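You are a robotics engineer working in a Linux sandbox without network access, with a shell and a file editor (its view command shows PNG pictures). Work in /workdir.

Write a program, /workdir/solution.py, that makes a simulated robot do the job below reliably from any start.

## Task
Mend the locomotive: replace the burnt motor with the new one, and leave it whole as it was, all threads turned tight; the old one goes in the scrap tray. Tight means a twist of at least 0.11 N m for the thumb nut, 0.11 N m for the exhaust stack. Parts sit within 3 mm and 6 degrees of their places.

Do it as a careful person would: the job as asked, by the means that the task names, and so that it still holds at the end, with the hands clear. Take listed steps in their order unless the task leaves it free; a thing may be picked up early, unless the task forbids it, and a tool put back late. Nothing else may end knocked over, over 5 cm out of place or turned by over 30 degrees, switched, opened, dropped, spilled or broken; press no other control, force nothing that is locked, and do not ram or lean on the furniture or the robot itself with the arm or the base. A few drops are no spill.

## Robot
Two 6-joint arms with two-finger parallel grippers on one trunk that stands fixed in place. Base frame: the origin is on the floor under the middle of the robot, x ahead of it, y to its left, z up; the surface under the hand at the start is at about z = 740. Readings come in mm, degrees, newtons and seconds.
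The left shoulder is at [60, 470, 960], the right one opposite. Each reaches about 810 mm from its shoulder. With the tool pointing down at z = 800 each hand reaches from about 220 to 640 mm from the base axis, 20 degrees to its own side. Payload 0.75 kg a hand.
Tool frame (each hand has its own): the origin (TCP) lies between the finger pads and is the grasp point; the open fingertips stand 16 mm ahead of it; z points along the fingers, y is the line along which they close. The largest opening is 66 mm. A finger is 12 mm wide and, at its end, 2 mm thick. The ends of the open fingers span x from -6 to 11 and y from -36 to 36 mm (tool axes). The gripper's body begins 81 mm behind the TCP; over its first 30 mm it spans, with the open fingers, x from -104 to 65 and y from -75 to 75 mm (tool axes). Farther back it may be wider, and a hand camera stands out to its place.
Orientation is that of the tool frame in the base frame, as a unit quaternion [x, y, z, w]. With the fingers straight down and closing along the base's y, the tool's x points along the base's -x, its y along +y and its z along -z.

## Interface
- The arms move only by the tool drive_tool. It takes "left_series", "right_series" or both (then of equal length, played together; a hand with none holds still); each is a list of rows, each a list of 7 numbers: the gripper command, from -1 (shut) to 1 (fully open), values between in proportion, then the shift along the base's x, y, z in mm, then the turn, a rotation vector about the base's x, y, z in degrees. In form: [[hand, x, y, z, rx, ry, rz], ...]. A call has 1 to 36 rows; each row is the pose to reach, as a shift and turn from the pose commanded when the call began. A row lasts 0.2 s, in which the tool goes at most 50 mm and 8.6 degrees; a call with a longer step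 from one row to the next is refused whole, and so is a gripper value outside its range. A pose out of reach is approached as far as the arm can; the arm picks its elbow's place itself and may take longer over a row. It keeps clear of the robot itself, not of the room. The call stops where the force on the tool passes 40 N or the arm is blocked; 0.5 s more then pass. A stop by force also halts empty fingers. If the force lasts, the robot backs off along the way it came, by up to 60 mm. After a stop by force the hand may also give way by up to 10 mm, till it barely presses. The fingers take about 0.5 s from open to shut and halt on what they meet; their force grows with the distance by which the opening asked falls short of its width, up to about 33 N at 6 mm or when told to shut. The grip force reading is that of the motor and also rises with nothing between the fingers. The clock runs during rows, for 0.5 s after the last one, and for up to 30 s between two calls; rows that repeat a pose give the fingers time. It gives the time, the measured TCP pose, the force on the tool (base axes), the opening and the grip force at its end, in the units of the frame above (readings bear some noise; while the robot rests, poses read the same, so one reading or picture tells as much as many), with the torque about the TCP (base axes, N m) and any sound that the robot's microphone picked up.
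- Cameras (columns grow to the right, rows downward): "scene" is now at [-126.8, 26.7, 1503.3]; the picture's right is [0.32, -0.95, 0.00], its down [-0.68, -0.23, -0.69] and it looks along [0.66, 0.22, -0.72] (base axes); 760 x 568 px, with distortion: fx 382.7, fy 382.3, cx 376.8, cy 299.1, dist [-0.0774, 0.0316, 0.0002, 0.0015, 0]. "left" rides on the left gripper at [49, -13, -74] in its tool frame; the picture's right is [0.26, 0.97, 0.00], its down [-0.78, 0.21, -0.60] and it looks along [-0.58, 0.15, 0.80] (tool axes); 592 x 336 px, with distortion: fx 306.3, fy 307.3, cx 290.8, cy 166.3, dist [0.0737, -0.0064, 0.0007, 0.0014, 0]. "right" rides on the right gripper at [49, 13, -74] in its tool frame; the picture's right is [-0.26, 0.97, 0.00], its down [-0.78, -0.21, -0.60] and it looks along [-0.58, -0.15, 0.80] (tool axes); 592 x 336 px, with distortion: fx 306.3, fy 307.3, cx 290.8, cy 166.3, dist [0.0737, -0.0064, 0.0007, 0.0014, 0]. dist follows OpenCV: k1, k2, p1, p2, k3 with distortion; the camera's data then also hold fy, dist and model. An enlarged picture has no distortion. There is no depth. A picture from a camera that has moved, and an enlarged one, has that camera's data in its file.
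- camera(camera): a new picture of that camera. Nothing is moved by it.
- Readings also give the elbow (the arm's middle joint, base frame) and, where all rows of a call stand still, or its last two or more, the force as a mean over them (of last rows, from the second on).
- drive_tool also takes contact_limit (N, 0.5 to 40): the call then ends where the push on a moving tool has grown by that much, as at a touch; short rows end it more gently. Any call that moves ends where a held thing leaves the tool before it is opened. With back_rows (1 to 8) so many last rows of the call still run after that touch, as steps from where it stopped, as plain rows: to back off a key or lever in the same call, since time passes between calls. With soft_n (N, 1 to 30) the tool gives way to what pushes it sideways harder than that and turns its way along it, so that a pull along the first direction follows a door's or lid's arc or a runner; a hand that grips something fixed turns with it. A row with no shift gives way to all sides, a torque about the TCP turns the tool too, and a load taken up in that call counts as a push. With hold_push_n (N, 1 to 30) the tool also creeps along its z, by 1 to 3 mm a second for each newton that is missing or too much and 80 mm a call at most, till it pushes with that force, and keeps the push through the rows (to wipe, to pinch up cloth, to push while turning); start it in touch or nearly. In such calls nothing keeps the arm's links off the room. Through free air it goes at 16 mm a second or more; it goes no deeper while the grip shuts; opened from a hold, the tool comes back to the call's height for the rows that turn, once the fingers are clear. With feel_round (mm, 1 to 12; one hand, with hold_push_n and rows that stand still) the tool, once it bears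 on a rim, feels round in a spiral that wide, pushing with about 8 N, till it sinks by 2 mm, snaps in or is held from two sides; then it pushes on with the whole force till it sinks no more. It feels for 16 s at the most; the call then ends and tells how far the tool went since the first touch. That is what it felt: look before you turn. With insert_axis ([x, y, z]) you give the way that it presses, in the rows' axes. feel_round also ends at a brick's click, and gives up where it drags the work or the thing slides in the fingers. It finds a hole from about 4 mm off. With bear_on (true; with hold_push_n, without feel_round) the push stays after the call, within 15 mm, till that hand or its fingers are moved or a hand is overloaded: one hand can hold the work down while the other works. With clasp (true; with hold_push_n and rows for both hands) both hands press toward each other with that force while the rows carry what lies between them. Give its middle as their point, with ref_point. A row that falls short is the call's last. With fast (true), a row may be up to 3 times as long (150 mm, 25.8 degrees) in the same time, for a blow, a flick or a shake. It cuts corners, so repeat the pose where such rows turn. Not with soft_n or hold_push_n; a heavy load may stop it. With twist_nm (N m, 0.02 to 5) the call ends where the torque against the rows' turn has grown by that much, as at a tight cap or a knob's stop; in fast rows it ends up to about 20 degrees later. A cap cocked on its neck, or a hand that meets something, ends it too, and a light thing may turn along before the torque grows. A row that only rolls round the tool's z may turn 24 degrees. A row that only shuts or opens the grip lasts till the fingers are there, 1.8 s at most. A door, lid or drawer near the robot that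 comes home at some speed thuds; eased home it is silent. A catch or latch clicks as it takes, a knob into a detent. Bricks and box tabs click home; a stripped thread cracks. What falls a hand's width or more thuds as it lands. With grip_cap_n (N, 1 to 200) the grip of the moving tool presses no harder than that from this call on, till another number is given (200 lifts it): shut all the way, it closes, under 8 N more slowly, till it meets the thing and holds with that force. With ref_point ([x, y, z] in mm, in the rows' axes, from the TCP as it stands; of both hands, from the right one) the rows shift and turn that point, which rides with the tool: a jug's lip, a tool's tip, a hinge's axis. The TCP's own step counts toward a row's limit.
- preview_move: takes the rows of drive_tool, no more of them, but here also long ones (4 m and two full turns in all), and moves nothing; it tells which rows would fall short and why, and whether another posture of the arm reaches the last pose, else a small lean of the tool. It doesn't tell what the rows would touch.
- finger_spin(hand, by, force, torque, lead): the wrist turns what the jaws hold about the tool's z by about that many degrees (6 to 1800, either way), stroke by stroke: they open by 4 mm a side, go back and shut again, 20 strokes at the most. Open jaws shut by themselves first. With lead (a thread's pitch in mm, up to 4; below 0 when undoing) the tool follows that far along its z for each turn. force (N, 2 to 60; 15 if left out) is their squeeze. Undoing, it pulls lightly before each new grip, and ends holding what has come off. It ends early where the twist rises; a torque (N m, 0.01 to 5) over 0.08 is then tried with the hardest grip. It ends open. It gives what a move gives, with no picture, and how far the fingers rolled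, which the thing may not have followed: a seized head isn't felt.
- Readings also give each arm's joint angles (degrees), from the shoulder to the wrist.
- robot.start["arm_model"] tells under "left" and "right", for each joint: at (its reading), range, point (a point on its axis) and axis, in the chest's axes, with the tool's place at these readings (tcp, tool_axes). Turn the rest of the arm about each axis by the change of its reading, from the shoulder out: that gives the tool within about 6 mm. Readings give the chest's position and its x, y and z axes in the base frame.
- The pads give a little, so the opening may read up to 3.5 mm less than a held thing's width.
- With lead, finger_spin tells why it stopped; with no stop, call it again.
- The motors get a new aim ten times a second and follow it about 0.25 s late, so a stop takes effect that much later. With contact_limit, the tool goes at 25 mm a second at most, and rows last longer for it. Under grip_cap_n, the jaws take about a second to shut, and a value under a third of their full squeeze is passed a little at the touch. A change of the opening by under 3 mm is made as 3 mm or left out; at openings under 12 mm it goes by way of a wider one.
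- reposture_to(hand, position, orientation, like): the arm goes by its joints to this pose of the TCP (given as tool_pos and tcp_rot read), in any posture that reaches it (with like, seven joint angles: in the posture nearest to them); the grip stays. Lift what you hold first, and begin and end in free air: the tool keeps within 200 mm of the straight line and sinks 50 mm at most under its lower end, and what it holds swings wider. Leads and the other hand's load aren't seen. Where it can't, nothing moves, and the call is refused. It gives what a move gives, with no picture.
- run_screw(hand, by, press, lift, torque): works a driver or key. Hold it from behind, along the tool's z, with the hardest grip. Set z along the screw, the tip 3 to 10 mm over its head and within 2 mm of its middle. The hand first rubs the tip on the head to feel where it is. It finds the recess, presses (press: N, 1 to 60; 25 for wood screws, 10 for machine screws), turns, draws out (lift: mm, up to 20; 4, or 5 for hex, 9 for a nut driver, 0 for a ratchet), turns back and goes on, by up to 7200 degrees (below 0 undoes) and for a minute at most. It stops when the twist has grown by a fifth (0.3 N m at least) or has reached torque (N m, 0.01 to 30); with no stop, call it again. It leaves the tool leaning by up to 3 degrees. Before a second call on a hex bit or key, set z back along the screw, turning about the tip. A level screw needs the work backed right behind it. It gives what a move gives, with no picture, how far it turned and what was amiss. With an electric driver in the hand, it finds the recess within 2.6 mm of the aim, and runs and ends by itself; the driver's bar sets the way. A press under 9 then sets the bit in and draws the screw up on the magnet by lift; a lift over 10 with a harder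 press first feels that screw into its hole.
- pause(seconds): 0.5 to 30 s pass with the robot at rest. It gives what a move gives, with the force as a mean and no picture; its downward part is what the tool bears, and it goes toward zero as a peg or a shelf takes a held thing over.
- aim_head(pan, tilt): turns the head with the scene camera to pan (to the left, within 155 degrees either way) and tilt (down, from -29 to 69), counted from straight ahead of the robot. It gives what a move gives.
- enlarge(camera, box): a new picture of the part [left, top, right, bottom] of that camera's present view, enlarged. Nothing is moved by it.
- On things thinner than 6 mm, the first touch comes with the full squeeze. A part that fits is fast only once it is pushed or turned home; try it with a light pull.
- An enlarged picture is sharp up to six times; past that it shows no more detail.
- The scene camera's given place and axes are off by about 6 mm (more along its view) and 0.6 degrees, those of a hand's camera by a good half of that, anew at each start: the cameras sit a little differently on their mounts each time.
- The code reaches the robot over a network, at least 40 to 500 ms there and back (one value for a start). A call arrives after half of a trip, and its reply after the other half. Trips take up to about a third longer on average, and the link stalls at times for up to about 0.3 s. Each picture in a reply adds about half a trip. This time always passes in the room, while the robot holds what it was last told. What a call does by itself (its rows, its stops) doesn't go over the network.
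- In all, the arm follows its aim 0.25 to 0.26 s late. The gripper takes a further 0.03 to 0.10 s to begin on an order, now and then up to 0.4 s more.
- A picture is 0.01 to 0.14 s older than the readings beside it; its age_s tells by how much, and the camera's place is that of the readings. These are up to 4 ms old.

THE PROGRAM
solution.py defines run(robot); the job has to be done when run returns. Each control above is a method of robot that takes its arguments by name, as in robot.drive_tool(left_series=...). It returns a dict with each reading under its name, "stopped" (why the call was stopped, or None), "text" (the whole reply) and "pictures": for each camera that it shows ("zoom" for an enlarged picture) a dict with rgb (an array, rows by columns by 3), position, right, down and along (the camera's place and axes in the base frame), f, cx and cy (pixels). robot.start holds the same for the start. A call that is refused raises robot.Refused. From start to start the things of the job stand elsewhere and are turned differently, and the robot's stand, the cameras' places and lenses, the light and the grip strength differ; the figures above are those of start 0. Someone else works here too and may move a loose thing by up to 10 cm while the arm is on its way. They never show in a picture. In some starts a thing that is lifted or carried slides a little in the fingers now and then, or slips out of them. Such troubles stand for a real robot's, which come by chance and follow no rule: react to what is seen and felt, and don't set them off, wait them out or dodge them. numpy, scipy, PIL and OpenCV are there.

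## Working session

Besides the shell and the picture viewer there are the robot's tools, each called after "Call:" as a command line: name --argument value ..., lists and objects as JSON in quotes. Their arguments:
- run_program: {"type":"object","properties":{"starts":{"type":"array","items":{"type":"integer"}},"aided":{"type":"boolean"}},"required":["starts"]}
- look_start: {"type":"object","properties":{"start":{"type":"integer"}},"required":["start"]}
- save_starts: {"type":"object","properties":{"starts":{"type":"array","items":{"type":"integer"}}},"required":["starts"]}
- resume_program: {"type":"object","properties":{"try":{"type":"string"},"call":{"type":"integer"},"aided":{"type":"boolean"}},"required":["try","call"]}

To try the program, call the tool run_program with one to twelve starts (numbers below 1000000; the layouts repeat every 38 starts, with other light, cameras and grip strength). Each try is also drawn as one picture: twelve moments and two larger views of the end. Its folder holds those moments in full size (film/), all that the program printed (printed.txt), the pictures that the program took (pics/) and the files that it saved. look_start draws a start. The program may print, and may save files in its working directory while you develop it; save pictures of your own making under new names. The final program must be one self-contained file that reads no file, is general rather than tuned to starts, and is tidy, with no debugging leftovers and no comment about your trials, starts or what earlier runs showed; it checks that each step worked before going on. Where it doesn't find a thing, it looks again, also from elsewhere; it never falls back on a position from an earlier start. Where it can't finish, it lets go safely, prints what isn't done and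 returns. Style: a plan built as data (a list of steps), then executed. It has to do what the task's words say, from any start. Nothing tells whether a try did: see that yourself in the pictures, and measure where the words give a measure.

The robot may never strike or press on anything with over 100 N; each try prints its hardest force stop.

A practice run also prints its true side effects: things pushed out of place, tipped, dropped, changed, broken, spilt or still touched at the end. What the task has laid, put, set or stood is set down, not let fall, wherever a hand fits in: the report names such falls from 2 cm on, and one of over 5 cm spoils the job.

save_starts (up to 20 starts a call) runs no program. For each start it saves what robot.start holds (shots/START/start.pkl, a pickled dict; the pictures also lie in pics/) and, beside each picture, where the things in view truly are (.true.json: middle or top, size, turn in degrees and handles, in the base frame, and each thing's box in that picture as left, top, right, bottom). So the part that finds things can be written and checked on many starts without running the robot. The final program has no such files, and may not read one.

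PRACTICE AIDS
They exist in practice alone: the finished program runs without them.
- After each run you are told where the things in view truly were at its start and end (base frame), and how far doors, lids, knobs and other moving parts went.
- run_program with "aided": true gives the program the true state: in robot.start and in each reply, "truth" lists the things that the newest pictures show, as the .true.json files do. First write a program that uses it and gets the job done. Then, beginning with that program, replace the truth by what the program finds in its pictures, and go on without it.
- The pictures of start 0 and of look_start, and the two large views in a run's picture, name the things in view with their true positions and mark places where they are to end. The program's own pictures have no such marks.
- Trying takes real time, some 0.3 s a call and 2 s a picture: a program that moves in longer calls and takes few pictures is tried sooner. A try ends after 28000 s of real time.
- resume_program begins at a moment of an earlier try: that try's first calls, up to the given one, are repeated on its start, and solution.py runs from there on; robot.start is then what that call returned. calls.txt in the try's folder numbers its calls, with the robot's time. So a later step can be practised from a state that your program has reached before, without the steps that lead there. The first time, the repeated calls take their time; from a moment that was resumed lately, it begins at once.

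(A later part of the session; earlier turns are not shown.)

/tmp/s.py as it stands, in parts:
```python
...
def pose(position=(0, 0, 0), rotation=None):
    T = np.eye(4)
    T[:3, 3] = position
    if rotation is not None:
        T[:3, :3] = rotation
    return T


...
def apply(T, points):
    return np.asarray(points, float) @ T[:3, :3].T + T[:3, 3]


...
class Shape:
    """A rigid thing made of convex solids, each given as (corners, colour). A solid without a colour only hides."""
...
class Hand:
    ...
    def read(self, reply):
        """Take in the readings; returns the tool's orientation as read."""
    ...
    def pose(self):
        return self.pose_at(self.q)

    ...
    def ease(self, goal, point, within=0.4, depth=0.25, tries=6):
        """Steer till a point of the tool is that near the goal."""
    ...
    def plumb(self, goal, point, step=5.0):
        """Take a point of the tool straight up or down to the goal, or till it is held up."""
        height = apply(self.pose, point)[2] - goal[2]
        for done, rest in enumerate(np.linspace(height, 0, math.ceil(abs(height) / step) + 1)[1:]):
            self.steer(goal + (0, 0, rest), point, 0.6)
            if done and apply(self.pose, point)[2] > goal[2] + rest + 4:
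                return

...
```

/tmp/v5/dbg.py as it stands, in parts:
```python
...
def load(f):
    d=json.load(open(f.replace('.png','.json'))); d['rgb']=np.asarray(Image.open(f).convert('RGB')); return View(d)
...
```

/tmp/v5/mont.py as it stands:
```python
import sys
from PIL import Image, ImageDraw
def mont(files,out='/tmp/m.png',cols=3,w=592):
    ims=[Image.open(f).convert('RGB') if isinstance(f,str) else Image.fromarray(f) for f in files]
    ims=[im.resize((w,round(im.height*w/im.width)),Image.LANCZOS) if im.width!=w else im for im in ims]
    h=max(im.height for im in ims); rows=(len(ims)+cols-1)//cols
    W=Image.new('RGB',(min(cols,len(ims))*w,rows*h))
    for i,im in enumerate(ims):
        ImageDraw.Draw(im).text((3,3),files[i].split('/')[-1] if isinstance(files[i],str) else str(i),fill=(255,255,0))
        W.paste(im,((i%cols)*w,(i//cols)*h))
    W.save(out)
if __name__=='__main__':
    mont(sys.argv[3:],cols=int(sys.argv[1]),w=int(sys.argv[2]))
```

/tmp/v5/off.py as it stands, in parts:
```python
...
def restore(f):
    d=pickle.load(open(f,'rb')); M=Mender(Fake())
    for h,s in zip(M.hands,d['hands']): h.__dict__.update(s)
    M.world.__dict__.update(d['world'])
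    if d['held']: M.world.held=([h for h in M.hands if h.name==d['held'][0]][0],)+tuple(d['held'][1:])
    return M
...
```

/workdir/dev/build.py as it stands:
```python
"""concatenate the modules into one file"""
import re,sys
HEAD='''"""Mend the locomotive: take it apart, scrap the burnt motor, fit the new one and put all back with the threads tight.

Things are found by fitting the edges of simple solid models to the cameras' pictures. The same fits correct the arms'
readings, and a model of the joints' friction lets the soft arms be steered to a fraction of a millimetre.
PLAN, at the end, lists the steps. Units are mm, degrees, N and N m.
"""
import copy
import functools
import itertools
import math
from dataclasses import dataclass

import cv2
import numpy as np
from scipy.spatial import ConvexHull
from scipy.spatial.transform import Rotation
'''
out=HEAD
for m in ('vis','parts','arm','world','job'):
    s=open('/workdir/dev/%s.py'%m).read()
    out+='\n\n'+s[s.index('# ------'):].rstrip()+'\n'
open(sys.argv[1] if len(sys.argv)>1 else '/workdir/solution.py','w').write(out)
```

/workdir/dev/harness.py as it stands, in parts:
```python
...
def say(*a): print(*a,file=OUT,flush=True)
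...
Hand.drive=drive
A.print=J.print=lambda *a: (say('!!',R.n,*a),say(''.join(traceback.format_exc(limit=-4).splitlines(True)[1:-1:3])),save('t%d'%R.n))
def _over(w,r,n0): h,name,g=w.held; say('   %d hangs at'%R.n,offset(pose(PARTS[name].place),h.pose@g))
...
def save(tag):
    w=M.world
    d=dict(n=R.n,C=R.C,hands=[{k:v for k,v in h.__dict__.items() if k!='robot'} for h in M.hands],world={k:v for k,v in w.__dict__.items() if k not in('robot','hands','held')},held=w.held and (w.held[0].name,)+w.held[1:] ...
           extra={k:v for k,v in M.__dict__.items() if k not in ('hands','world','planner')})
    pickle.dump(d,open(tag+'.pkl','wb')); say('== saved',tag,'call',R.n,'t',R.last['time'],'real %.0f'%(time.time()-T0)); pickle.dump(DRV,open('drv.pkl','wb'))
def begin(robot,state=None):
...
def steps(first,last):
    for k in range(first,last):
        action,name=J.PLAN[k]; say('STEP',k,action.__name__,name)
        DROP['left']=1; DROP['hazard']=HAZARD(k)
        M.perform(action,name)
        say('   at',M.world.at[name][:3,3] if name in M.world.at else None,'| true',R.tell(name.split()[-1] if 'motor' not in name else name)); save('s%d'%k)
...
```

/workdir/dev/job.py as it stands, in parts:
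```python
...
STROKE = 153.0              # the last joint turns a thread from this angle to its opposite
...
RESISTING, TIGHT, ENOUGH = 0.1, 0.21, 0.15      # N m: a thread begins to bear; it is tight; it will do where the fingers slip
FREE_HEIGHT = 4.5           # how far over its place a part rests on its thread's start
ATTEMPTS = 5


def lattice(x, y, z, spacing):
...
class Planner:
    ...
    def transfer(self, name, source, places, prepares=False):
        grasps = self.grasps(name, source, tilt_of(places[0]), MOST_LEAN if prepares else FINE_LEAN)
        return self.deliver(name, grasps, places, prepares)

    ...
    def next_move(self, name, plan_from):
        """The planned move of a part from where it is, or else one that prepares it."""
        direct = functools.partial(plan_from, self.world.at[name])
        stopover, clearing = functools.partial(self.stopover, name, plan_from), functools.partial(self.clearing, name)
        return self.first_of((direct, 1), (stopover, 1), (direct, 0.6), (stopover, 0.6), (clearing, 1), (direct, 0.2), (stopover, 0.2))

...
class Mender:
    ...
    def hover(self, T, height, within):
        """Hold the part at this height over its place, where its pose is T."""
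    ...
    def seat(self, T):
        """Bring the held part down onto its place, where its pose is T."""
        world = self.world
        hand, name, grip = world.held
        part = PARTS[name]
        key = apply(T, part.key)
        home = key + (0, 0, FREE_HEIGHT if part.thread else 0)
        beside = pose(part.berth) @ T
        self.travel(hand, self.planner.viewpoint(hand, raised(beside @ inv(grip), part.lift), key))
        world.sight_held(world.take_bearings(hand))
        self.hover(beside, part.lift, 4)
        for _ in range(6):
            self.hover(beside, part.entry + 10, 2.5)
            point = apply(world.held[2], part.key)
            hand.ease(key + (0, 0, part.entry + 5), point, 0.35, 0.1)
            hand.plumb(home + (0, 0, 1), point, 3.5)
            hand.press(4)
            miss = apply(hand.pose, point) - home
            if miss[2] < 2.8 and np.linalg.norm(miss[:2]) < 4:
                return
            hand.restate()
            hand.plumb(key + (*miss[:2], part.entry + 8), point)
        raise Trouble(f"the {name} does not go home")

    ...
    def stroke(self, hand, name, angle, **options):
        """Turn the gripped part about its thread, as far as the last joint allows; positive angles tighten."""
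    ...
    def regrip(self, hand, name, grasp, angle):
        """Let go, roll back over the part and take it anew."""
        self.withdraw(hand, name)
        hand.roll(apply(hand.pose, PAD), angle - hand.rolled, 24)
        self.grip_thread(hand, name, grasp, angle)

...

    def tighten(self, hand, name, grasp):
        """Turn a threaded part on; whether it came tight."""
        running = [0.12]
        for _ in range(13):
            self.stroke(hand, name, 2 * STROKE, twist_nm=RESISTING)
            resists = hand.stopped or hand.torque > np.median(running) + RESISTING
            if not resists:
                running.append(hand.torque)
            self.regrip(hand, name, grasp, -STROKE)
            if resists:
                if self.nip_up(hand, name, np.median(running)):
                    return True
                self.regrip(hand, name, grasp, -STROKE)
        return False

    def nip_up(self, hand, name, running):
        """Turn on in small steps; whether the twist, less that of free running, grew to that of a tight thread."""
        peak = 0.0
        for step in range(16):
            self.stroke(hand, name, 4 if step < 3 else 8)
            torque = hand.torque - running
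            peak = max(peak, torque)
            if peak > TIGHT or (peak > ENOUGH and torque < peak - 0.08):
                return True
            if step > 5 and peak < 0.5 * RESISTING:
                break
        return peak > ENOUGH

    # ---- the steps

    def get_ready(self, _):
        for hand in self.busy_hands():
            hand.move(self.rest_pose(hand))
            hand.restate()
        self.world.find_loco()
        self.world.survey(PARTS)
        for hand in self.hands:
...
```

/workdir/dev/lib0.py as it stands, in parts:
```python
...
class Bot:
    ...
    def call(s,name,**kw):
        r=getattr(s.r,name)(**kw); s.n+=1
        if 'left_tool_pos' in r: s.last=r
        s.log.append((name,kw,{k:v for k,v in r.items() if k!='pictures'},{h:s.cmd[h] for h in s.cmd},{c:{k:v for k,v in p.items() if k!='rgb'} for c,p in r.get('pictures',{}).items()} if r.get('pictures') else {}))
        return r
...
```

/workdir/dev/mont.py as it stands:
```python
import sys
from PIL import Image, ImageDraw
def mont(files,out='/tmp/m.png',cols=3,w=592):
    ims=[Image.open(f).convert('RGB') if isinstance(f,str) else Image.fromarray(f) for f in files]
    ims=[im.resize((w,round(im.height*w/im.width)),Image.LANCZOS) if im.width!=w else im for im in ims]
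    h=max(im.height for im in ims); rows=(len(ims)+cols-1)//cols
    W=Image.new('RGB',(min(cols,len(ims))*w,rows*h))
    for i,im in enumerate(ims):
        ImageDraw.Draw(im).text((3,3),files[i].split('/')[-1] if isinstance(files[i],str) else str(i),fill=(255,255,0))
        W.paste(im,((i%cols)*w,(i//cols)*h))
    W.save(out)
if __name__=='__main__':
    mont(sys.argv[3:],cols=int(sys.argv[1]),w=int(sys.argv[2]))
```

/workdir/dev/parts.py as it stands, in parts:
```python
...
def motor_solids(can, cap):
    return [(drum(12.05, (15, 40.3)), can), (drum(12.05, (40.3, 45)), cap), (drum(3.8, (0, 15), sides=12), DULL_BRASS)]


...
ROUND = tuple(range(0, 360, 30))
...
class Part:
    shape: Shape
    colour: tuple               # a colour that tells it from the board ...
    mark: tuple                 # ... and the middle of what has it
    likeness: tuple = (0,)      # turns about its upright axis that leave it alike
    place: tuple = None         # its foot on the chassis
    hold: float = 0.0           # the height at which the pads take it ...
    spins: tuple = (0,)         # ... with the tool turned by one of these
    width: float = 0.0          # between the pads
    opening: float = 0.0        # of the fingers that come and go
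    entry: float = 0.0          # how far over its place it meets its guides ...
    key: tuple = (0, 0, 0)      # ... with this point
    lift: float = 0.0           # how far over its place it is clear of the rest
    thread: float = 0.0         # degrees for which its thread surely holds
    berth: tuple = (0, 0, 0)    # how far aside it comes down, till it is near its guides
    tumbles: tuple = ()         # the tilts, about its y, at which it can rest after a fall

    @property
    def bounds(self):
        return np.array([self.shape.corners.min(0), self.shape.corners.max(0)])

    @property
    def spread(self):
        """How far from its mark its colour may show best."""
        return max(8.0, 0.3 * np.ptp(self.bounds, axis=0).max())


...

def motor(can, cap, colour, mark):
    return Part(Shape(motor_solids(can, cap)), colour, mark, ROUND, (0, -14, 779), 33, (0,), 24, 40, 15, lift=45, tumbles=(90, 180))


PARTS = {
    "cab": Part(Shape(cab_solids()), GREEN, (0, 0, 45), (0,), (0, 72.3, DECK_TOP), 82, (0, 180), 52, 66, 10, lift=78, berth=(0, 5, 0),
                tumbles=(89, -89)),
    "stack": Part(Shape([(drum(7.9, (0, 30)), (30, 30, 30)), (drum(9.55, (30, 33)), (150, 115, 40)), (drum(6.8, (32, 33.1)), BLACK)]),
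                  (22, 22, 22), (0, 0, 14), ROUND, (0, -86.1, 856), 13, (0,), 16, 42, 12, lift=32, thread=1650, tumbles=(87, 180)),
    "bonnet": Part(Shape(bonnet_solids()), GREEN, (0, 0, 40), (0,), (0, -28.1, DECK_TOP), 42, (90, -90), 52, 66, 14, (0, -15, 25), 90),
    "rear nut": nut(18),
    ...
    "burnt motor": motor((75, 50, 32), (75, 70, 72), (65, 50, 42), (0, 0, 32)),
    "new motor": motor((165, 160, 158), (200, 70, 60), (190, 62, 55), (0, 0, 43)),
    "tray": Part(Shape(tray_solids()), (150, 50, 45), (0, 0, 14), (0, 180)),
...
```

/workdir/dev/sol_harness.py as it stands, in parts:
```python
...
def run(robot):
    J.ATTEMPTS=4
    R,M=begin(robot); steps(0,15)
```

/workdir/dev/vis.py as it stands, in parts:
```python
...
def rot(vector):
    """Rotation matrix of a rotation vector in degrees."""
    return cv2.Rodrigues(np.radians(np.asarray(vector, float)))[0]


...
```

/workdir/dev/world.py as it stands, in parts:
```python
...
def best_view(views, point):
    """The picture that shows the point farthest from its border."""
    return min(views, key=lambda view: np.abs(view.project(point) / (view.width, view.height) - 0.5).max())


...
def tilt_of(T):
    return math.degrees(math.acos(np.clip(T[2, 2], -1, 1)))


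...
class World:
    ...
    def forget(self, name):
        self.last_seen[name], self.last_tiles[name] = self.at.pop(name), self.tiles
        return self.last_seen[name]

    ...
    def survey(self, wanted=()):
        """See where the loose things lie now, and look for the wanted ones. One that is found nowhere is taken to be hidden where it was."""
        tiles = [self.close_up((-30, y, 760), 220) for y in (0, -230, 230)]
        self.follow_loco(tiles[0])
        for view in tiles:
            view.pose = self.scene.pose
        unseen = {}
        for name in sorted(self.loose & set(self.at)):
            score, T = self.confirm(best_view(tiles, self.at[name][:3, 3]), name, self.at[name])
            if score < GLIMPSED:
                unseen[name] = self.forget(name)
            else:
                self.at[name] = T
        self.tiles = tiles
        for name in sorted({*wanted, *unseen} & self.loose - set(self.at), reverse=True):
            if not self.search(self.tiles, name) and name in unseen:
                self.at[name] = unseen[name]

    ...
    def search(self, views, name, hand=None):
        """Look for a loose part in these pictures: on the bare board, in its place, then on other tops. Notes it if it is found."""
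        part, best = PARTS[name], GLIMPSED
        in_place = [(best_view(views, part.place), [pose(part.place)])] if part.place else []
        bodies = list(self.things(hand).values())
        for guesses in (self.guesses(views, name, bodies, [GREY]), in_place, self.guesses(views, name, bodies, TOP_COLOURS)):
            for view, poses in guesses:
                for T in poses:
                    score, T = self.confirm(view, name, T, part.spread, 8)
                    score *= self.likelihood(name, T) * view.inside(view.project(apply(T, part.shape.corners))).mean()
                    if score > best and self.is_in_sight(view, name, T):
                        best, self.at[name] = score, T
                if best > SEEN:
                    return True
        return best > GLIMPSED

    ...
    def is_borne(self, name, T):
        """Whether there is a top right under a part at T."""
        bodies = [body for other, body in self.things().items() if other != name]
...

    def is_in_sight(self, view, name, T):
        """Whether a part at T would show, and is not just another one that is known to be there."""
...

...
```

```bash
cd /workdir/dev && export OMP_NUM_THREADS=1 && cat > pic.py <<'E'
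"""pic.py RUN call... : montage of the pictures of these calls"""
import sys,glob,os,subprocess
def files(run):
    calls=[l.split() for l in open(run+'/calls.txt')]; calls=[(int(c[0]),c[3]) for c in calls if len(c)>3]
    pics=sorted((f for f in glob.glob(run+'/pics/*.png') if '/000_' not in f),key=lambda f:int(os.path.basename(f).split('_')[0]))
    return dict(zip([k for k,c in calls if c in('camera','enlarge')],pics))
if __name__=='__main__':
    F=files(sys.argv[1]); fs=[F[int(n)] for n in sys.argv[2:]]; print(fs)
    subprocess.run([sys.executable,'/workdir/dev/mont.py','3' if len(fs)>4 else '2','640' if len(fs)>4 else '760']+fs)
E
python pic.py ../runs/052_start17 1053 1058 1059 1091 1092 1265
```

```text
['../runs/052_start17/pics/1121_left.png', '../runs/052_start17/pics/1126_left.png', '../runs/052_start17/pics/1127_zoom.png', '../runs/052_start17/pics/1159_left.png', '../runs/052_start17/pics/1160_zoom.png', '../runs/052_start17/pics/1336_zoom.png']
```

View /tmp/m.png

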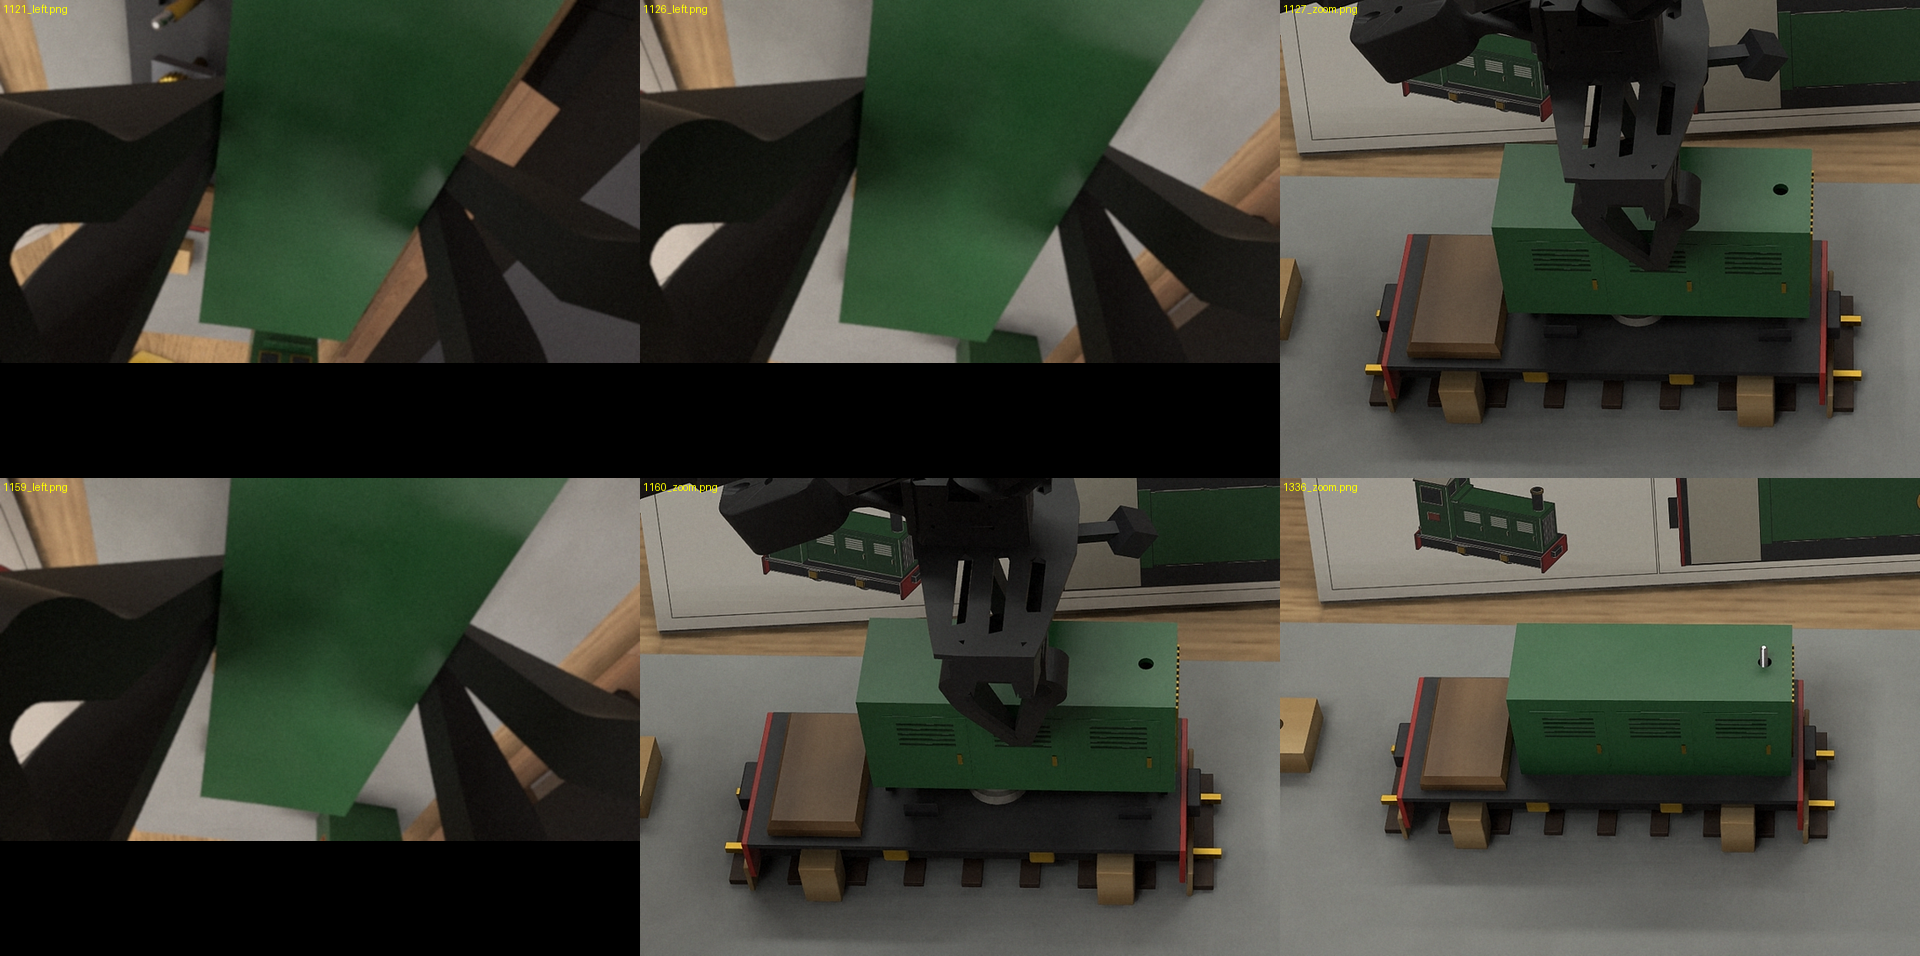

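```bash
cd /workdir/runs && cat > /tmp/st.py <<'E'
import re,glob,numpy as np,sys
np.set_printoptions(precision=1,suppress=True,linewidth=200)
vec=lambda l: np.array([float(v) for v in re.search(r'\[([^\]]*)\]',l)[1].split()])
PL={'bonnet':(0,-28.1,794),'cab':(0,72.3,794),'ballast':(0,-14,824),'new motor':(0,-14,779)}
for name in sys.argv[1:]:
  rows=[]
  for f in sorted(glob.glob('05[02]_*/out.txt')):
    on=False
    for l in open(f):
        if l.startswith('STEP'): on=l.strip().endswith('put_on '+name); S=[]; tries=0
        if not on: continue
        if 'sight_over_place/sight '+name in l: S.append(vec(l))
        if 'press (4,)' in l:
            tries+=1; m=vec(l.split('foot')[1])-PL[name]
            if m[2]<2.8: print(f[:11].ljust(12),name,'tries',tries,'scene',S[-1][:3],'first',S[0][:3],'foot',m); rows.append(np.r_[S[-1][:3],m])
  R=np.array(rows); ray=np.array([0.6,0,-0.8]); a=R[:,:3]@ray; b=-R[:,3:]@ray
  print('along ray: scene mean %.1f sd %.1f; needed mean %.1f sd %.1f; corr %.2f; sd of diff %.1f'%(a.mean(),a.std(),b.mean(),b.std(),np.corrcoef(a,b)[0,1],(a-b).std()), 'corr z %.2f'%np.corrcoef(a,R[:,5])[0,1])
E
python /tmp/st.py bonnet cab ballast "new motor"
```

```text
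050_start1/  bonnet tries 1 scene [ 1.1  0.4 -2.1] first [ 2.   0.4 -1.9] foot [-0.6 -0.6  1.1]
050_start12  bonnet tries 1 scene [ 1.8 -0.1 -2.3] first [ 2.5 -0.3 -1.5] foot [-0.8  0.1  0.2]
050_start13  bonnet tries 2 scene [ 0.9  0.1 -2. ] first [ 1.3  0.1 -2.8] foot [-0.3 -0.3  0.6]
050_start19  bonnet tries 1 scene [ 0.5  0.1 -2. ] first [ 1.  -0.3 -1.8] foot [ 0.8 -0.1  1. ]
050_start2/  bonnet tries 1 scene [ 1.9  0.7 -0.8] first [ 2.4  0.6 -0.7] foot [0.2 0.2 0.2]
050_start3/  bonnet tries 1 scene [ 1.1  0.  -3. ] first [ 0.8  0.1 -2.2] foot [0.7 0.4 0.6]
050_start5/  bonnet tries 1 scene [ 0.5  0.4 -2.3] first [ 0.9  0.6 -2. ] foot [-0.2 -0.5  0.6]
050_start6/  bonnet tries 1 scene [ 1.5  0.  -2.5] first [ 1.8  0.2 -2.1] foot [0.2 0.1 0.2]
050_start7/  bonnet tries 1 scene [-0.7 -0.2 -1.1] first [ 1.  -0.8 -2.2] foot [0.3 0.6 0.7]
050_start8/  bonnet tries 1 scene [ 1.4 -0.6 -1.4] first [ 1.6 -0.4 -1.3] foot [-0.5  0.3  1.6]
052_start0/  bonnet tries 1 scene [ 2.1  0.3 -1.2] first [ 2.1  0.2 -0.9] foot [-0.3 -0.9  1. ]
052_start10  bonnet tries 2 scene [ 1.2 -0.7 -0.9] first [ 1.3  0.4 -0.5] foot [-0.1 -0.1  1.3]
052_start11  bonnet tries 1 scene [ 1.1  0.5 -2.1] first [ 1.4  0.4 -1.8] foot [-0.8 -0.6  1.2]
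052_start14  bonnet tries 1 scene [ 1.5 -0.5 -1.8] first [ 2.8  0.2 -0.7] foot [-0.1  0.4  1.3]
052_start16  bonnet tries 1 scene [ 1.9  0.3 -0.6] first [2.1 0.2 0.1] foot [ 0.1 -0.3  1.3]
052_start17  bonnet tries 10 scene [ 0.9 -0.3 -2.3] first [ 1.7  0.7 -1.3] foot [-0.6 -1.8  2.2]
052_start18  bonnet tries 3 scene [ 2.8 -1.2 -2.5] first [ 2.5 -0.4 -2. ] foot [-0.2  1.3  0.6]
052_start9/  bonnet tries 1 scene [ 0.8  0.7 -0.4] first [ 2.   1.7 -0.1] foot [ 0.1  0.6 -0.3]
along ray: scene mean 2.1 sd 0.8; needed mean 0.8 sd 0.6; corr 0.13; sd of diff 0.9 corr z 0.03
050_start1/  cab tries 1 scene [ 0.2 -0.8 -0. ] first [ 0.5 -1.   0. ] foot [-0.1  0.9  0.6]
050_start12  cab tries 1 scene [ 0.3 -1.  -0.9] first [ 0.4 -1.1 -0.4] foot [-0.3 -0.1  0.8]
050_start13  cab tries 1 scene [ 1.  -0.1 -0.5] first [ 1.1 -0.  -0.6] foot [-0.1 -1.   2. ]
050_start19  cab tries 1 scene [-0.4 -0.7 -1.9] first [ 0.  -1.3 -1.9] foot [0.3 0.  1.2]
050_start2/  cab tries 1 scene [-0.7  0.2 -0.8] first [-0.1  0.5 -0.3] foot [1.9 0.8 0. ]
050_start3/  cab tries 2 scene [ 0.4 -0.7  0.2] first [ 0.6 -0.4  0.1] foot [1.9 1.1 1.3]
050_start5/  cab tries 1 scene [ 0.6  0.4 -0. ] first [1.2 0.8 0.5] foot [ 0.  -0.1  0.8]
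050_start6/  cab tries 1 scene [ 0.7  0.1 -0.8] first [ 1.   0.1 -0.4] foot [0.5 0.4 1.2]
050_start7/  cab tries 1 scene [-0.3  0.5 -0.4] first [ 0.2  0.5 -0. ] foot [ 0.6 -0.8 -1.1]
050_start8/  cab tries 1 scene [ 0.4 -0.   0.3] first [0.2 0.7 0.5] foot [0.4 0.9 0. ]
052_start0/  cab tries 1 scene [ 1.  -1.6 -0.8] first [ 1.1 -2.2 -0.7] foot [-1.1  0.   1.6]
052_start10  cab tries 1 scene [1.2 0.7 0.8] first [0.9 0.6 1.1] foot [1.2 0.  1.1]
052_start11  cab tries 1 scene [-0.3 -0.2 -0.8] first [ 0.2 -0.6 -0.5] foot [-0.8 -0.8  0.1]
052_start14  cab tries 1 scene [1.  0.4 0.3] first [ 1.6 -0.   0.1] foot [0.4 0.  1. ]
052_start16  cab tries 1 scene [ 1.9 -0.7  0.1] first [ 2.2 -0.4  0.9] foot [-0.3 -0.3  1.7]
052_start17  cab tries 1 scene [ 0.1  0.7 -0.9] first [ 0.4  0.5 -0.2] foot [-0.1  0.2  0.8]
052_start18  cab tries 1 scene [1.8 0.  0.3] first [1.6 0.4 0.2] foot [ 1.2 -0.5  1.4]
052_start9/  cab tries 1 scene [-0.4 -0.6 -2.4] first [ 0.2 -1.  -1.5] foot [-1.1  0.   1.6]
along ray: scene mean 0.6 sd 0.5; needed mean 0.6 sd 0.9; corr 0.78; sd of diff 0.6 corr z 0.64
050_start1/  ballast tries 1 scene [-0.1  0.6 -0.3] first [ 0.2  0.6 -0.2] foot [ 1.3 -0.5  0.4]
050_start12  ballast tries 1 scene [-0.6  0.2 -0.6] first [-0.2 -0.2 -0.5] foot [ 1.3 -1.  -0.2]
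050_start13  ballast tries 1 scene [-0.4  0.3 -0.5] first [-1.   1.1 -1.1] foot [-0.2  0.3  0.2]
050_start19  ballast tries 1 scene [-0.4 -0.7 -0.4] first [-0.4 -1.  -0.5] foot [0.5 0.1 0.6]
050_start2/  ballast tries 1 scene [-0.7 -0.2 -0.9] first [ 0.4  0.3 -0.3] foot [ 0.9  0.8 -1.2]
050_start3/  ballast tries 1 scene [ 0.3 -0.6 -0.1] first [ 0.6 -0.2  0.2] foot [1.3 0.9 0.1]
050_start5/  ballast tries 2 scene [ 0.2 -0.3 -0.1] first [ 0.2  0.7 -0.1] foot [0.7 0.1 0.2]
050_start6/  ballast tries 1 scene [-0.3  0.1 -0.3] first [-0.1  0.1 -0.3] foot [1.1 1.2 0.4]
050_start7/  ballast tries 1 scene [ 0.2 -0.1 -0.3] first [0.7 0.2 0.1] foot [ 0.8  0.3 -0.6]
050_start8/  ballast tries 1 scene [-0.2  0.2 -0.3] first [-0.3  0.7 -0.8] foot [ 0.2  0.2 -0.2]
052_start0/  ballast tries 1 scene [-0.5  0.7 -0.6] first [ 0.3  0.4 -0.3] foot [ 0.5 -0.7 -0.3]
052_start10  ballast tries 1 scene [ 0.1 -0.  -0.3] first [0.4 0.1 0.2] foot [ 1.3  1.3 -0.2]
052_start11  ballast tries 1 scene [-0.6 -0.3 -0.5] first [-0.8 -0.7 -1. ] foot [-0.3 -0.3  0.9]
052_start14  ballast tries 1 scene [ 0.8 -0.9  0.4] first [-1.5 -0.5 -1.1] foot [1.3 1.7 0.7]
052_start16  ballast tries 1 scene [-0.3  1.1 -0.2] first [ 0.   0.7 -0. ] foot [ 0.6 -0.1  0.7]
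052_start17  ballast tries 1 scene [-0.6 -0.3 -0.8] first [-1.1  0.6 -1.3] foot [ 0.2 -0.3  0.6]
052_start18  ballast tries 1 scene [-0.3 -0.4 -0.2] first [ 0.3  0.4 -0.1] foot [ 0.   0.5 -0.8]
052_start9/  ballast tries 1 scene [-0.   0.6 -0.2] first [ 0.   0.5 -0.1] foot [ 1.3  1.7 -0.6]
along ray: scene mean 0.2 sd 0.1; needed mean -0.4 sd 0.6; corr -0.46; sd of diff 0.7 corr z -0.35
050_start1/  new motor tries 1 scene [0.1 0.1 0. ] first [0.3 0.1 0.3] foot [ 0.   0.6 -0.3]
050_start12  new motor tries 1 scene [0.8 0.1 0.6] first [ 1.1 -0.2  0.9] foot [ 0.4 -0.8  1.4]
050_start13  new motor tries 1 scene [0.  0.2 0. ] first [-0.   0.2 -0. ] foot [ 0.5 -0.7  0.4]
050_start19  new motor tries 1 scene [-2.   1.  -1.4] first [0.  0.2 0.1] foot [ 0.8 -0.7 -1.3]
050_start2/  new motor tries 1 scene [-0.  -1.2  0.2] first [-0.1  0.1 -0.1] foot [-0.  -1.8  0.6]
050_start3/  new motor tries 2 scene [-0.1  0.3 -0.1] first [-0.2  0.3 -0.3] foot [ 0.3 -0.4  0.3]
050_start5/  new motor tries 1 scene [0.2 0.2 0.1] first [ 1.1 -0.2  0.8] foot [ 1.5 -0.9  0. ]
050_start6/  new motor tries 2 scene [ 1.  -0.2  0.8] first [ 1.  -0.6  0.9] foot [ 0.8 -0.6  1.7]
050_start7/  new motor tries 1 scene [-0.7  0.5 -0.7] first [-0.5  0.6 -0.5] foot [-0.2 -0.9 -0.7]
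050_start8/  new motor tries 1 scene [0.1 0.  0. ] first [-0.   0.3 -0.2] foot [-0.2 -1.3  1.9]
052_start0/  new motor tries 1 scene [0.3 0.6 0.3] first [-0.   0.1 -0. ] foot [ 0.9 -0.9  0.9]
052_start10  new motor tries 1 scene [ 0.9 -0.6  0.7] first [ 0.7 -0.6  0.6] foot [ 0.4 -1.6 -0.1]
052_start11  new motor tries 1 scene [-0.  -0.  -0.1] first [-2.3 -2.1 -2. ] foot [ 0.4 -1.1  0.3]
052_start14  new motor tries 1 scene [-0.2  0.2 -0.2] first [-0.1  0.1 -0.1] foot [ 0.4 -1.2  0.4]
052_start15  new motor tries 1 scene [0.8 0.1 0.5] first [ 1.  -0.2  0.8] foot [ 0.4 -0.5  0.8]
052_start16  new motor tries 1 scene [0.1 0.1 0. ] first [-0.   0.1 -0. ] foot [ 0.5 -0.2 -0.2]
052_start17  new motor tries 1 scene [-0.4  0.2 -0.3] first [-0.1  0.1 -0.1] foot [0.1 0.2 0.4]
052_start18  new motor tries 2 scene [-0.  0. -0.] first [ 0.  0. -0.] foot [-0.3 -1.1  0.4]
052_start9/  new motor tries 1 scene [ 0.4 -0.3  0.3] first [ 0.3 -0.6  0.3] foot [ 1.2 -0.9  0.3]
along ray: scene mean 0.0 sd 0.1; needed mean 0.1 sd 0.7; corr -0.01; sd of diff 0.7 corr z -0.11
```

```bash
cd /workdir/runs && for f in 04[3-9]_*/out.txt 05[02]_*/out.txt; do awk -v f=${f:0:11} '/^STEP/{on=($0~/put_on bonnet/)} on&&/hangs at/{h=$0} on&&/ease x/{e=$0} on&&/press \(4/{s=$0; sub(/.*foot/,"",s); sub(/F.*/,"",s); t=s; gsub(/[][]/,"",t); split(t,a," "); if(a[3]>796.8){sub(/.*hangs at/,"",h); print f, s, h}}' $f; done
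```

```text
050_start13  [  0.4 -29.7 802.3]   [-1.   1.5 22.6  0.6  0.5  0.2]
052_start10  [ -0.8 -29.3 800.1]   [ 1.   0.1 25.3 -0.1 -0.1 -0.3]
052_start17  [  0.2 -31.5 804.6]   [-0.1  1.2 22.5  0.2  0.2 -0.1]
052_start17  [  0.8 -28.5 801.9]   [ 0.7 -0.7 22.7 -1.2  0.6  0.3]
052_start17  [  1.5 -30.  803.2]   [-0.3 -1.7 25.8 -0.2 -0.2 -0.3]
052_start17  [  0.7 -28.6 798.4]   [ 2.  -0.3 25.1  0.5  0.   0.4]
052_start17  [  0.7 -30.3 802.9]   [-0.2 -1.3 25.9  0.1 -0.1 -0.7]
052_start17  [ -0.7 -28.1 802.1]   [-0.7  0.7 23.4 -0.1  0.4 -0.3]
052_start17  [  1.3 -31.  807.7]   [-1.4 -1.8 23.5 -0.5  0.5  0. ]
052_start17  [  0.5 -28.9 804.8]   [-1.1 -0.6 26.4 -0.1 -0.4 -0.3]
052_start17  [  0.1 -28.7 803.2]   [ 1.1  1.5 23.8  0.9  0.3  0.3]
052_start18  [  0.7 -27.1 806.7]   [ 1.  -0.9 25.4 -0.1  0.2 -0.3]
052_start18  [ -0.1 -26.1 801.8]   [ 1.4  0.4 23.3  0.  -0.1 -0.1]
```

```bash
cd /workdir/dev && export OMP_NUM_THREADS=1 && python - <<'E'
s=open('world.py').read()
s=s.replace('''        self.tiles = tiles
''','''        self.tiles = tiles
        self.last_tiles = {name: earlier for name, earlier in self.last_tiles.items() if name in self.loose - set(self.at)}
''')
s=s.replace('''        in_place = [(best_view(views, part.place), [pose(part.place)])] if part.place else []
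''','''        in_place = [(best_view(views, place), [pose(place)]) for place in (part.place, part.stand) if place]
''')
s=s.replace('''                    if score > best and self.is_in_sight(view, name, T):
''','''                    if score > best and self.is_in_sight(view, name, T) and (guesses is in_place or self.is_borne(name, T)):
''')
s=s.replace("on the bare board, in its place, then on other tops. Notes it if it is found.","on the bare board, where it belongs, then on other tops. Notes it if it is found.")
open('world.py','w').write(s)
s=open('parts.py').read()
s=s.replace('''    tumbles: tuple = () ''','''    stand: tuple = None         # its foot in the block that is made for it
    tumbles: tuple = () ''')
s=s.replace('''def motor(can, cap, colour, mark):
    return Part(Shape(motor_solids(can, cap)), colour, mark, ROUND, (0, -14, 779), 33, (0,), 24, 40, 15, lift=45, tumbles=(90, 180))''',
'''def motor(can, cap, colour, mark, stand=None):
    shape = Shape(motor_solids(can, cap))
    return Part(shape, colour, mark, ROUND, (0, -14, 779), 33, (0,), 24, 40, 15, lift=45, stand=stand, tumbles=(90, 180))''')
s=s.replace("(190, 62, 55), (0, 0, 43)),","(190, 62, 55), (0, 0, 43), (25, 190.4, 755)),")
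s=s.replace("52, 66, 14, (0, -15, 25), 90)","52, 66, 14, (0, -40, 45), 90)")
open('parts.py','w').write(s)
s=open('job.py').read()
s=s.replace('''ATTEMPTS = 5
''','''ATTEMPTS = 5
SEEKING = [(0, 0, 0)] * 2 + [rot((0, 0, yaw)) @ (1.1, 0, 0) for yaw in (180, 300, 60, 240, 0, 120)]        # aims round a part's place
''')
s=s.replace('''        for _ in range(6):
            self.hover(beside, part.entry + 10, 2.5)
            point = apply(world.held[2], part.key)
            hand.ease(key + (0, 0, part.entry + 5), point, 0.35, 0.1)
            hand.plumb(home + (0, 0, 1), point, 3.5)
''','''        for aside in SEEKING:
            self.hover(beside, part.entry + 10, 2.5)
            point = apply(world.held[2], part.key)
            hand.ease(key + aside + (0, 0, part.entry + 5), point, 0.35, 0.1)
            hand.plumb(home + aside + (0, 0, 1), point, 3.5)
''')
open('job.py','w').write(s)
s=open('harness.py').read()
s=s.replace('''    d=dict(n=R.n,C=R.C,hands=[{k:v for k,v in h.__dict__.items() if k!='robot'} for h in M.hands],world={k:v for k,v in w.__dict__.items() if k not in('robot','hands','held')}''','''    d=dict(n=R.n,C=R.C,hands=[{k:v for k,v in h.__dict__.items() if k!='robot'} for h in M.hands],world={k:v for k,v in w.__dict__.items() if k not in('robot','hands','held','tiles','last_tiles')}''')
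open('harness.py','w').write(s)
E
cat > /tmp/d3.py <<'E'
import sys; sys.path.insert(0,'/workdir/dev')
from t_moved import *
M=restore('../runs/052_start4/s7.pkl'); w=M.world; print(w.at['new motor'][:3,3]); w.forget('new motor'); w.last_tiles={}
print(w.search(w.tiles,'new motor'), apply(w.at['new motor'],(0,0,22.5)), tilt_of(w.at['new motor']))
t=time.time()
for k in range(3):
    m=M.planner.next_move('new motor',lambda source: M.planner.transfer('new motor', source, [pose(PARTS['new motor'].place)]))
    print(m.name,m.prepares,m.hand.name,m.end[:3,3],tilt_of(m.end),M.planner.care,time.time()-t); w.at[m.name]=m.end
    if not m.prepares: break
d=pickle.load(open('../runs/052_start4/s7.pkl','rb')); d['world'].pop('last_tiles'); d['world'].pop('tiles'); d['world']['at'].pop('new motor'); pickle.dump(d,open('../runs/052_start4/s7b.pkl','wb'))
E
python /tmp/d3.py; python pic.py ../runs/052_start4 550
```

```text
[ 72.95 206.11 752.1 ]
True [ 83.84 203.87 764.11] 89.99975297787032
new motor True left [ 95.9  194.27 764.1 ] 90.0 1 12.072784423828125
new motor True left [ 95.9  237.27 752.  ] 0.0 1 24.91999316215515
new motor False left [  0. -14. 779.] 0.0 1 25.918108463287354
['../runs/052_start4/pics/598_zoom.png']
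```

View /tmp/m.png

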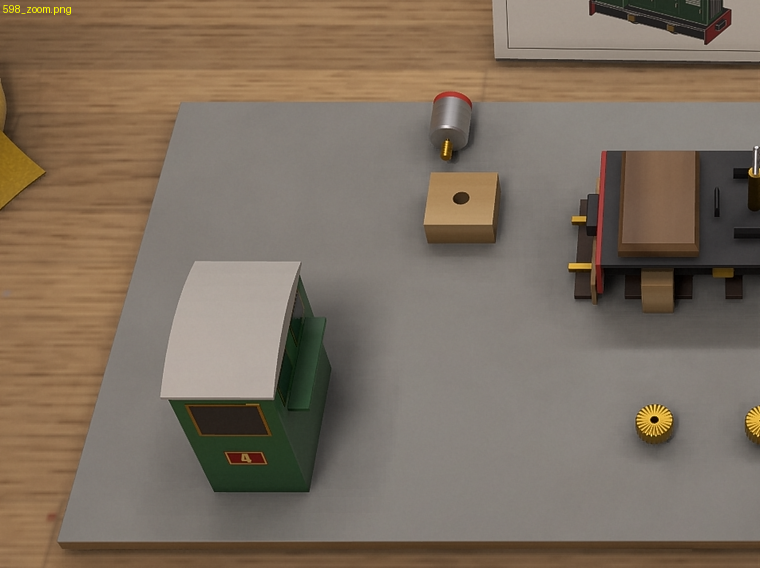

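```bash
cd /workdir && cat > solution.py <<'E'
import sys; sys.path.insert(0,'/workdir/dev')
from harness import *
@guarded
def run(robot):
    J.ATTEMPTS=4
    R,M=begin(robot,'/workdir/runs/052_start4/s7b.pkl'); steps(8,10)
E
```

```text
(no output)
```

Call:
resume_program --try "052_start4" --call 550 --aided true

```text
start 4: the program ran to its end; ended at 1062 s after 162 calls; force stops 0; side effects: none; picture: runs/053_start4/film.png
truly, at the start (base frame, mm): new motor middle [519.0, 159.0, 764.0], turned -90.0 degrees; engine bonnet middle [435.0, -73.0, 825.0], turned -90.0 degrees; locomotive cab middle [435.0, 23.0, 846.0], turned -90.0 degrees; exhaust stack middle [435.0, -131.0, 872.0], turned -90.0 degrees; scrap tray top [485.0, -335.0, 756.0], turned 90.0 degrees; locomotive chassis middle [435.0, -45.0, 814.0], turned -90.0 degrees; locomotive project board middle [400.0, -45.0, 760.0], turned -90.0 degrees; scrap tray middle [485.0, -335.0, 763.0], turned -90.0 degrees
truly, at the end (base frame, mm): new motor middle [435.0, -60.0, 801.0], turned 108.0 degrees; ballast weight middle [435.0, -59.0, 829.0], turned -90.0 degrees; engine bonnet middle [285.0, -314.0, 783.0], turned -91.0 degrees; locomotive cab middle [313.0, 229.0, 804.0], turned -90.0 degrees; thumb nut middle [310.0, -31.0, 758.0], turned 53.0 degrees; thumb nut middle [311.0, 28.0, 758.0], turned 80.0 degrees; exhaust stack middle [295.0, -137.0, 768.0], turned -27.0 degrees; burnt motor middle [484.0, -333.0, 778.0], turned -149.0 degrees; scrap tray top [485.0, -335.0, 756.0], turned 90.0 degrees; duster middle [530.0, 513.0, 757.0], its own corners [[550.0, 525.0, 741.0], [598.0, 583.0, 741.0], [525.0, 565.0, 743.0], [504.0, 410.0, 742.0]], 33%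 lying open; scrap tray middle [485.0, -335.0, 763.0], turned -90.0 degrees; green t-shirt middle [601.0, -647.0, 776.0], its own corners (two of the hem, then the upper outer ends) [[681.0, -650.0, 743.0], [606.0, -669.0, 741.0], [583.0, -547.0, 741.0], [661.0, -718.0, 743.0]], the middle of its top edge [508.0, -593.0, 742.0], 17% lying open
```

```bash
cd /workdir; sed -n '1,/STEP 9/p' runs/053_start4/out.txt | cut -c1-230
```

```text
STEP 8 put_on new motor
   553 search new motor [ 91.7 204.  764.1] t89 | true new motor [ 84. 204. 764.] y-90 t90
   553 recovered new motor [ 91.7 204.  764.1] t89  | true new motor [ 84. 204. 764.] y-90 t90
   plan new motor PREPARES care 1 left pitch 90 J6 [-144, -57] stretch [564, 557] from [ 61.4 203.3 764.1] t89 to [ 95.9 194.3 764.1] t90 lean [ 0. -0.] [ 0. -0.]
   557 <genexpr>/sight new motor x [ 1.4 -0.6 -1.4 -0.   0.1 -0.5] s0.57 n109
   557 <genexpr>/sight new motor x [ 1.5 -0.6 -1.2 -0.   0.1 -0.6] s0.56 n108
   565 shut gap 22.0 pad [ 97.  203.1 762.4] tilt [-0.7  0.5]
   573 sight_held/sight new motor x [ 0.8 -0.8 -1.6  0.8 -0.1  0.7] s0.51 n157
   575 press (3,) {} foot [ 96.4 196.4 761.2] F [-1.2, 1.2, 8.5] | 
   plan new motor PREPARES care 1 left pitch 48 J6 [70, 59] stretch [492, 423] from [ 94.9 197.9 764.1] t89 to [ 95.9 237.3 752. ] t0 lean [  0.3 -42. ] [ 21.8 -40.1]
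   587 <genexpr>/sight new motor x [ 2.6 -1.1 -0.1 -0.1 -0.  -0.2] s0.52 n109
   587 <genexpr>/sight new motor x [ 2.7 -1.1 -0.1 -0.1 -0.  -0.2] s0.52 n110
   596 shut gap 22.0 pad [ 96.8 229.8 762.6] tilt [  0.5 -41.9]
   604 sight_held/sight new motor x [ 1.7 -0.7 -0.6 -0.4  0.1  0. ] s0.44 n167
   606 press (3,) {} foot [102.4 241.7 750.6] F [-3.8, 2.0, 9.3] | 
   615 survey/confirm new motor x [ 5.8  5.7  0.  -0.   0.   0.4] s0.64 n107
   plan new motor  care 1 left pitch 26 J6 [-71, 133] stretch [562, 580] from [101.7 242.9 752. ] t0 to [  0. -14. 779.] t0 lean [12.5 22.4] [ -0. -26.]
   618 <genexpr>/sight new motor x [ 1.6 -0.2 -1.7 -0.  -0.   0.4] s0.90 n88
   618 <genexpr>/sight new motor x [ 1.6 -0.2 -1.7 -0.  -0.   1.2] s0.89 n88
   626 shut gap 22.0 pad [103.7 242.1 783.4] tilt [12.1 22.7]
   viewpoint [0. 0.]
   634 take_bearings/sight_loco loco x [-2.7 -0.6 -0.4 -0.3  0.  -0.1] s0.56 n492
   634 sight_held/sight new motor x [-1.   0.8  0.8  0.6 -0.3 -0.4] s0.79 n129
   636 take_bearings/sight_loco loco x [ 0.1  0.  -0.  -0.  -0.  -0. ] s0.56 n534
   636 sight_held/sight new motor x [ 0.3 -0.1  0.6  0.2 -0.8 -0.2] s0.71 n128
   637 g/sight_over_place loco x [-0.1 -0.1 -0.  -0.   0.  -0. ] s0.58 n2056
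   637 sight_over_place/sight new motor x [-0.2  0.3 -0.3 -0.1  0.   0. ] s0.46 n84
   637 hangs at [-0.4  3.5 39.6  0.6 -0.8 89.8]
   639 take_bearings/sight_loco loco x [-0.2 -0.2  0.4  0.   0.   0. ] s0.54 n436
   639 sight_held/sight new motor x [-0.  -0.1  0.3 -0.   0.2 -0.4] s0.78 n130
   640 g/sight_over_place loco x [-0.  -0.1 -0.  -0.   0.  -0. ] s0.58 n2020
   640 sight_over_place/sight new motor x [-0.3  0.3 -0.4 -0.   0.  -0. ] s0.48 n85
   640 hangs at [ 2.6 -2.7 30.9 -0.8  0.3 89.8]
   642 take_bearings/sight_loco loco x [-0.1  0.4  0.2  0.  -0.   0. ] s0.51 n499
   642 sight_held/sight new motor x [-0.1 -0.1  0.6  0.3  0.1 -0.2] s0.66 n66
   643 g/sight_over_place loco x [ 0.  -0.1 -0.   0.   0.  -0. ] s0.57 n1885
   643 sight_over_place/sight new motor x [-0.3  0.3 -0.3 -0.1  0.   0. ] s0.44 n80
   643 hangs at [-2.   2.3 20.7  1.2 -0.1 89.7]
   645 take_bearings/sight_loco loco x [ 0.  -0.4 -0.1  0.  -0.  -0. ] s0.51 n437
   645 sight_held/sight new motor x [ 0.1 -0.1  0.5  0.1 -0.4 -0. ] s0.76 n116
   646 g/sight_over_place loco x [-0.  -0.1 -0.   0.   0.  -0. ] s0.57 n1953
   646 sight_over_place/sight new motor x [ 0.   0.2 -0.1  0.   0.   0. ] s0.45 n79
   646 hangs at [ 1.1 -0.8 25.1 -0.4 -0.4 90. ]
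   652 ease x6 miss [-0.3 -1.   0.9]
   658 plumb x6 miss [ 0.4 -0.1  0.6]
   659 press (4,) {} foot [  0.5 -15.2 780. ] F [0.4, 0.3, 8.7] | 
   666 check_fitted/confirm new motor x [-0.1 -0.1 -0.  -0.   0.   0.1] s0.80 n111
   at [  0. -14. 779.] | true new motor [  0. -15. 801.] y108 t0
== saved s8 call 669 t 1006.3 real 1127
STEP 9 put_on ballast
```

```bash
cd /workdir/dev && python - <<'E'
s=open('job.py').read()
old=s[s.index("    def tighten(self"):s.index("    # ---- the steps")]
new='''    def tighten(self, hand, name, grasp):
        """Turn a threaded part on; whether it came tight."""
        running = [0.12]
        for _ in range(13):
            self.stroke(hand, name, 2 * STROKE, twist_nm=RESISTING)
            resists = hand.stopped or hand.torque > np.median(running) + RESISTING
            if not resists:
                running.append(hand.torque)
            self.regrip(hand, name, grasp, -STROKE)
            if resists:
                torque = self.nip_up(hand, name, np.median(running))
                if torque > ENOUGH:
                    print(f"The {name} took a twist of {torque:.2f} N m.")
                    return True
                self.regrip(hand, name, grasp, -STROKE)
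        return False

    def nip_up(self, hand, name, running):
        """Turn on in small steps till the thread is tight; returns the greatest twist, less that of free running."""
        peak = 0.0
        for step in range(16):
            self.stroke(hand, name, 4 if step < 3 else 8)
            torque = hand.torque - running
            peak = max(peak, torque)
            if peak > TIGHT or (peak > ENOUGH and torque < peak - 0.08) or (step > 5 and peak < 0.5 * RESISTING):
                break
        return peak

'''
s=s.replace(old,new)
open('job.py','w').write(s)
s=open('harness.py').read()
s=s.replace("A.print=J.print=lambda *a: (say('!!',R.n,*a)","A.print=J.print=lambda *a: say('   ',*a) if 'took a twist' in a[0] else (say('!!',R.n,*a)")
open('harness.py','w').write(s)
E
python build.py && cd .. && python -c "
import ast; ast.parse(open('solution.py').read()); exec(compile(open('solution.py').read(),'solution.py','exec'),{'__name__':'x'})" && head -30 solution.py && grep -n "^import\|^from" solution.py && awk 'length>145 {print FILENAME": "FNR": "length}' solution.py; for m in vis parts arm world job; do cp dev/$m.py dev/${m}_v7.py; done; cp solution.py dev/solution_v7.py
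```

```text
"""Mend the locomotive: take it apart, scrap the burnt motor, fit the new one and put all back with the threads tight.

Things are found by fitting the edges of simple solid models to the cameras' pictures. The same fits correct the arms'
readings, and a model of the joints' friction lets the soft arms be steered to a fraction of a millimetre.
PLAN, at the end, lists the steps. Units are mm, degrees, N and N m.
"""
import copy
import functools
import itertools
import math
from dataclasses import dataclass

import cv2
import numpy as np
from scipy.spatial import ConvexHull
from scipy.spatial.transform import Rotation


# ---------------------------------------------------------------- poses

def rot(vector):
    """Rotation matrix of a rotation vector in degrees."""
    return cv2.Rodrigues(np.radians(np.asarray(vector, float)))[0]


def rotvec(matrix):
    return np.degrees(Rotation.from_matrix(matrix[:3, :3]).as_rotvec())


def pose(position=(0, 0, 0), rotation=None):
7:import copy
8:import functools
9:import itertools
10:import math
11:from dataclasses import dataclass
13:import cv2
14:import numpy as np
15:from scipy.spatial import ConvexHull
16:from scipy.spatial.transform import Rotation
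solution.py: 443: 149
```

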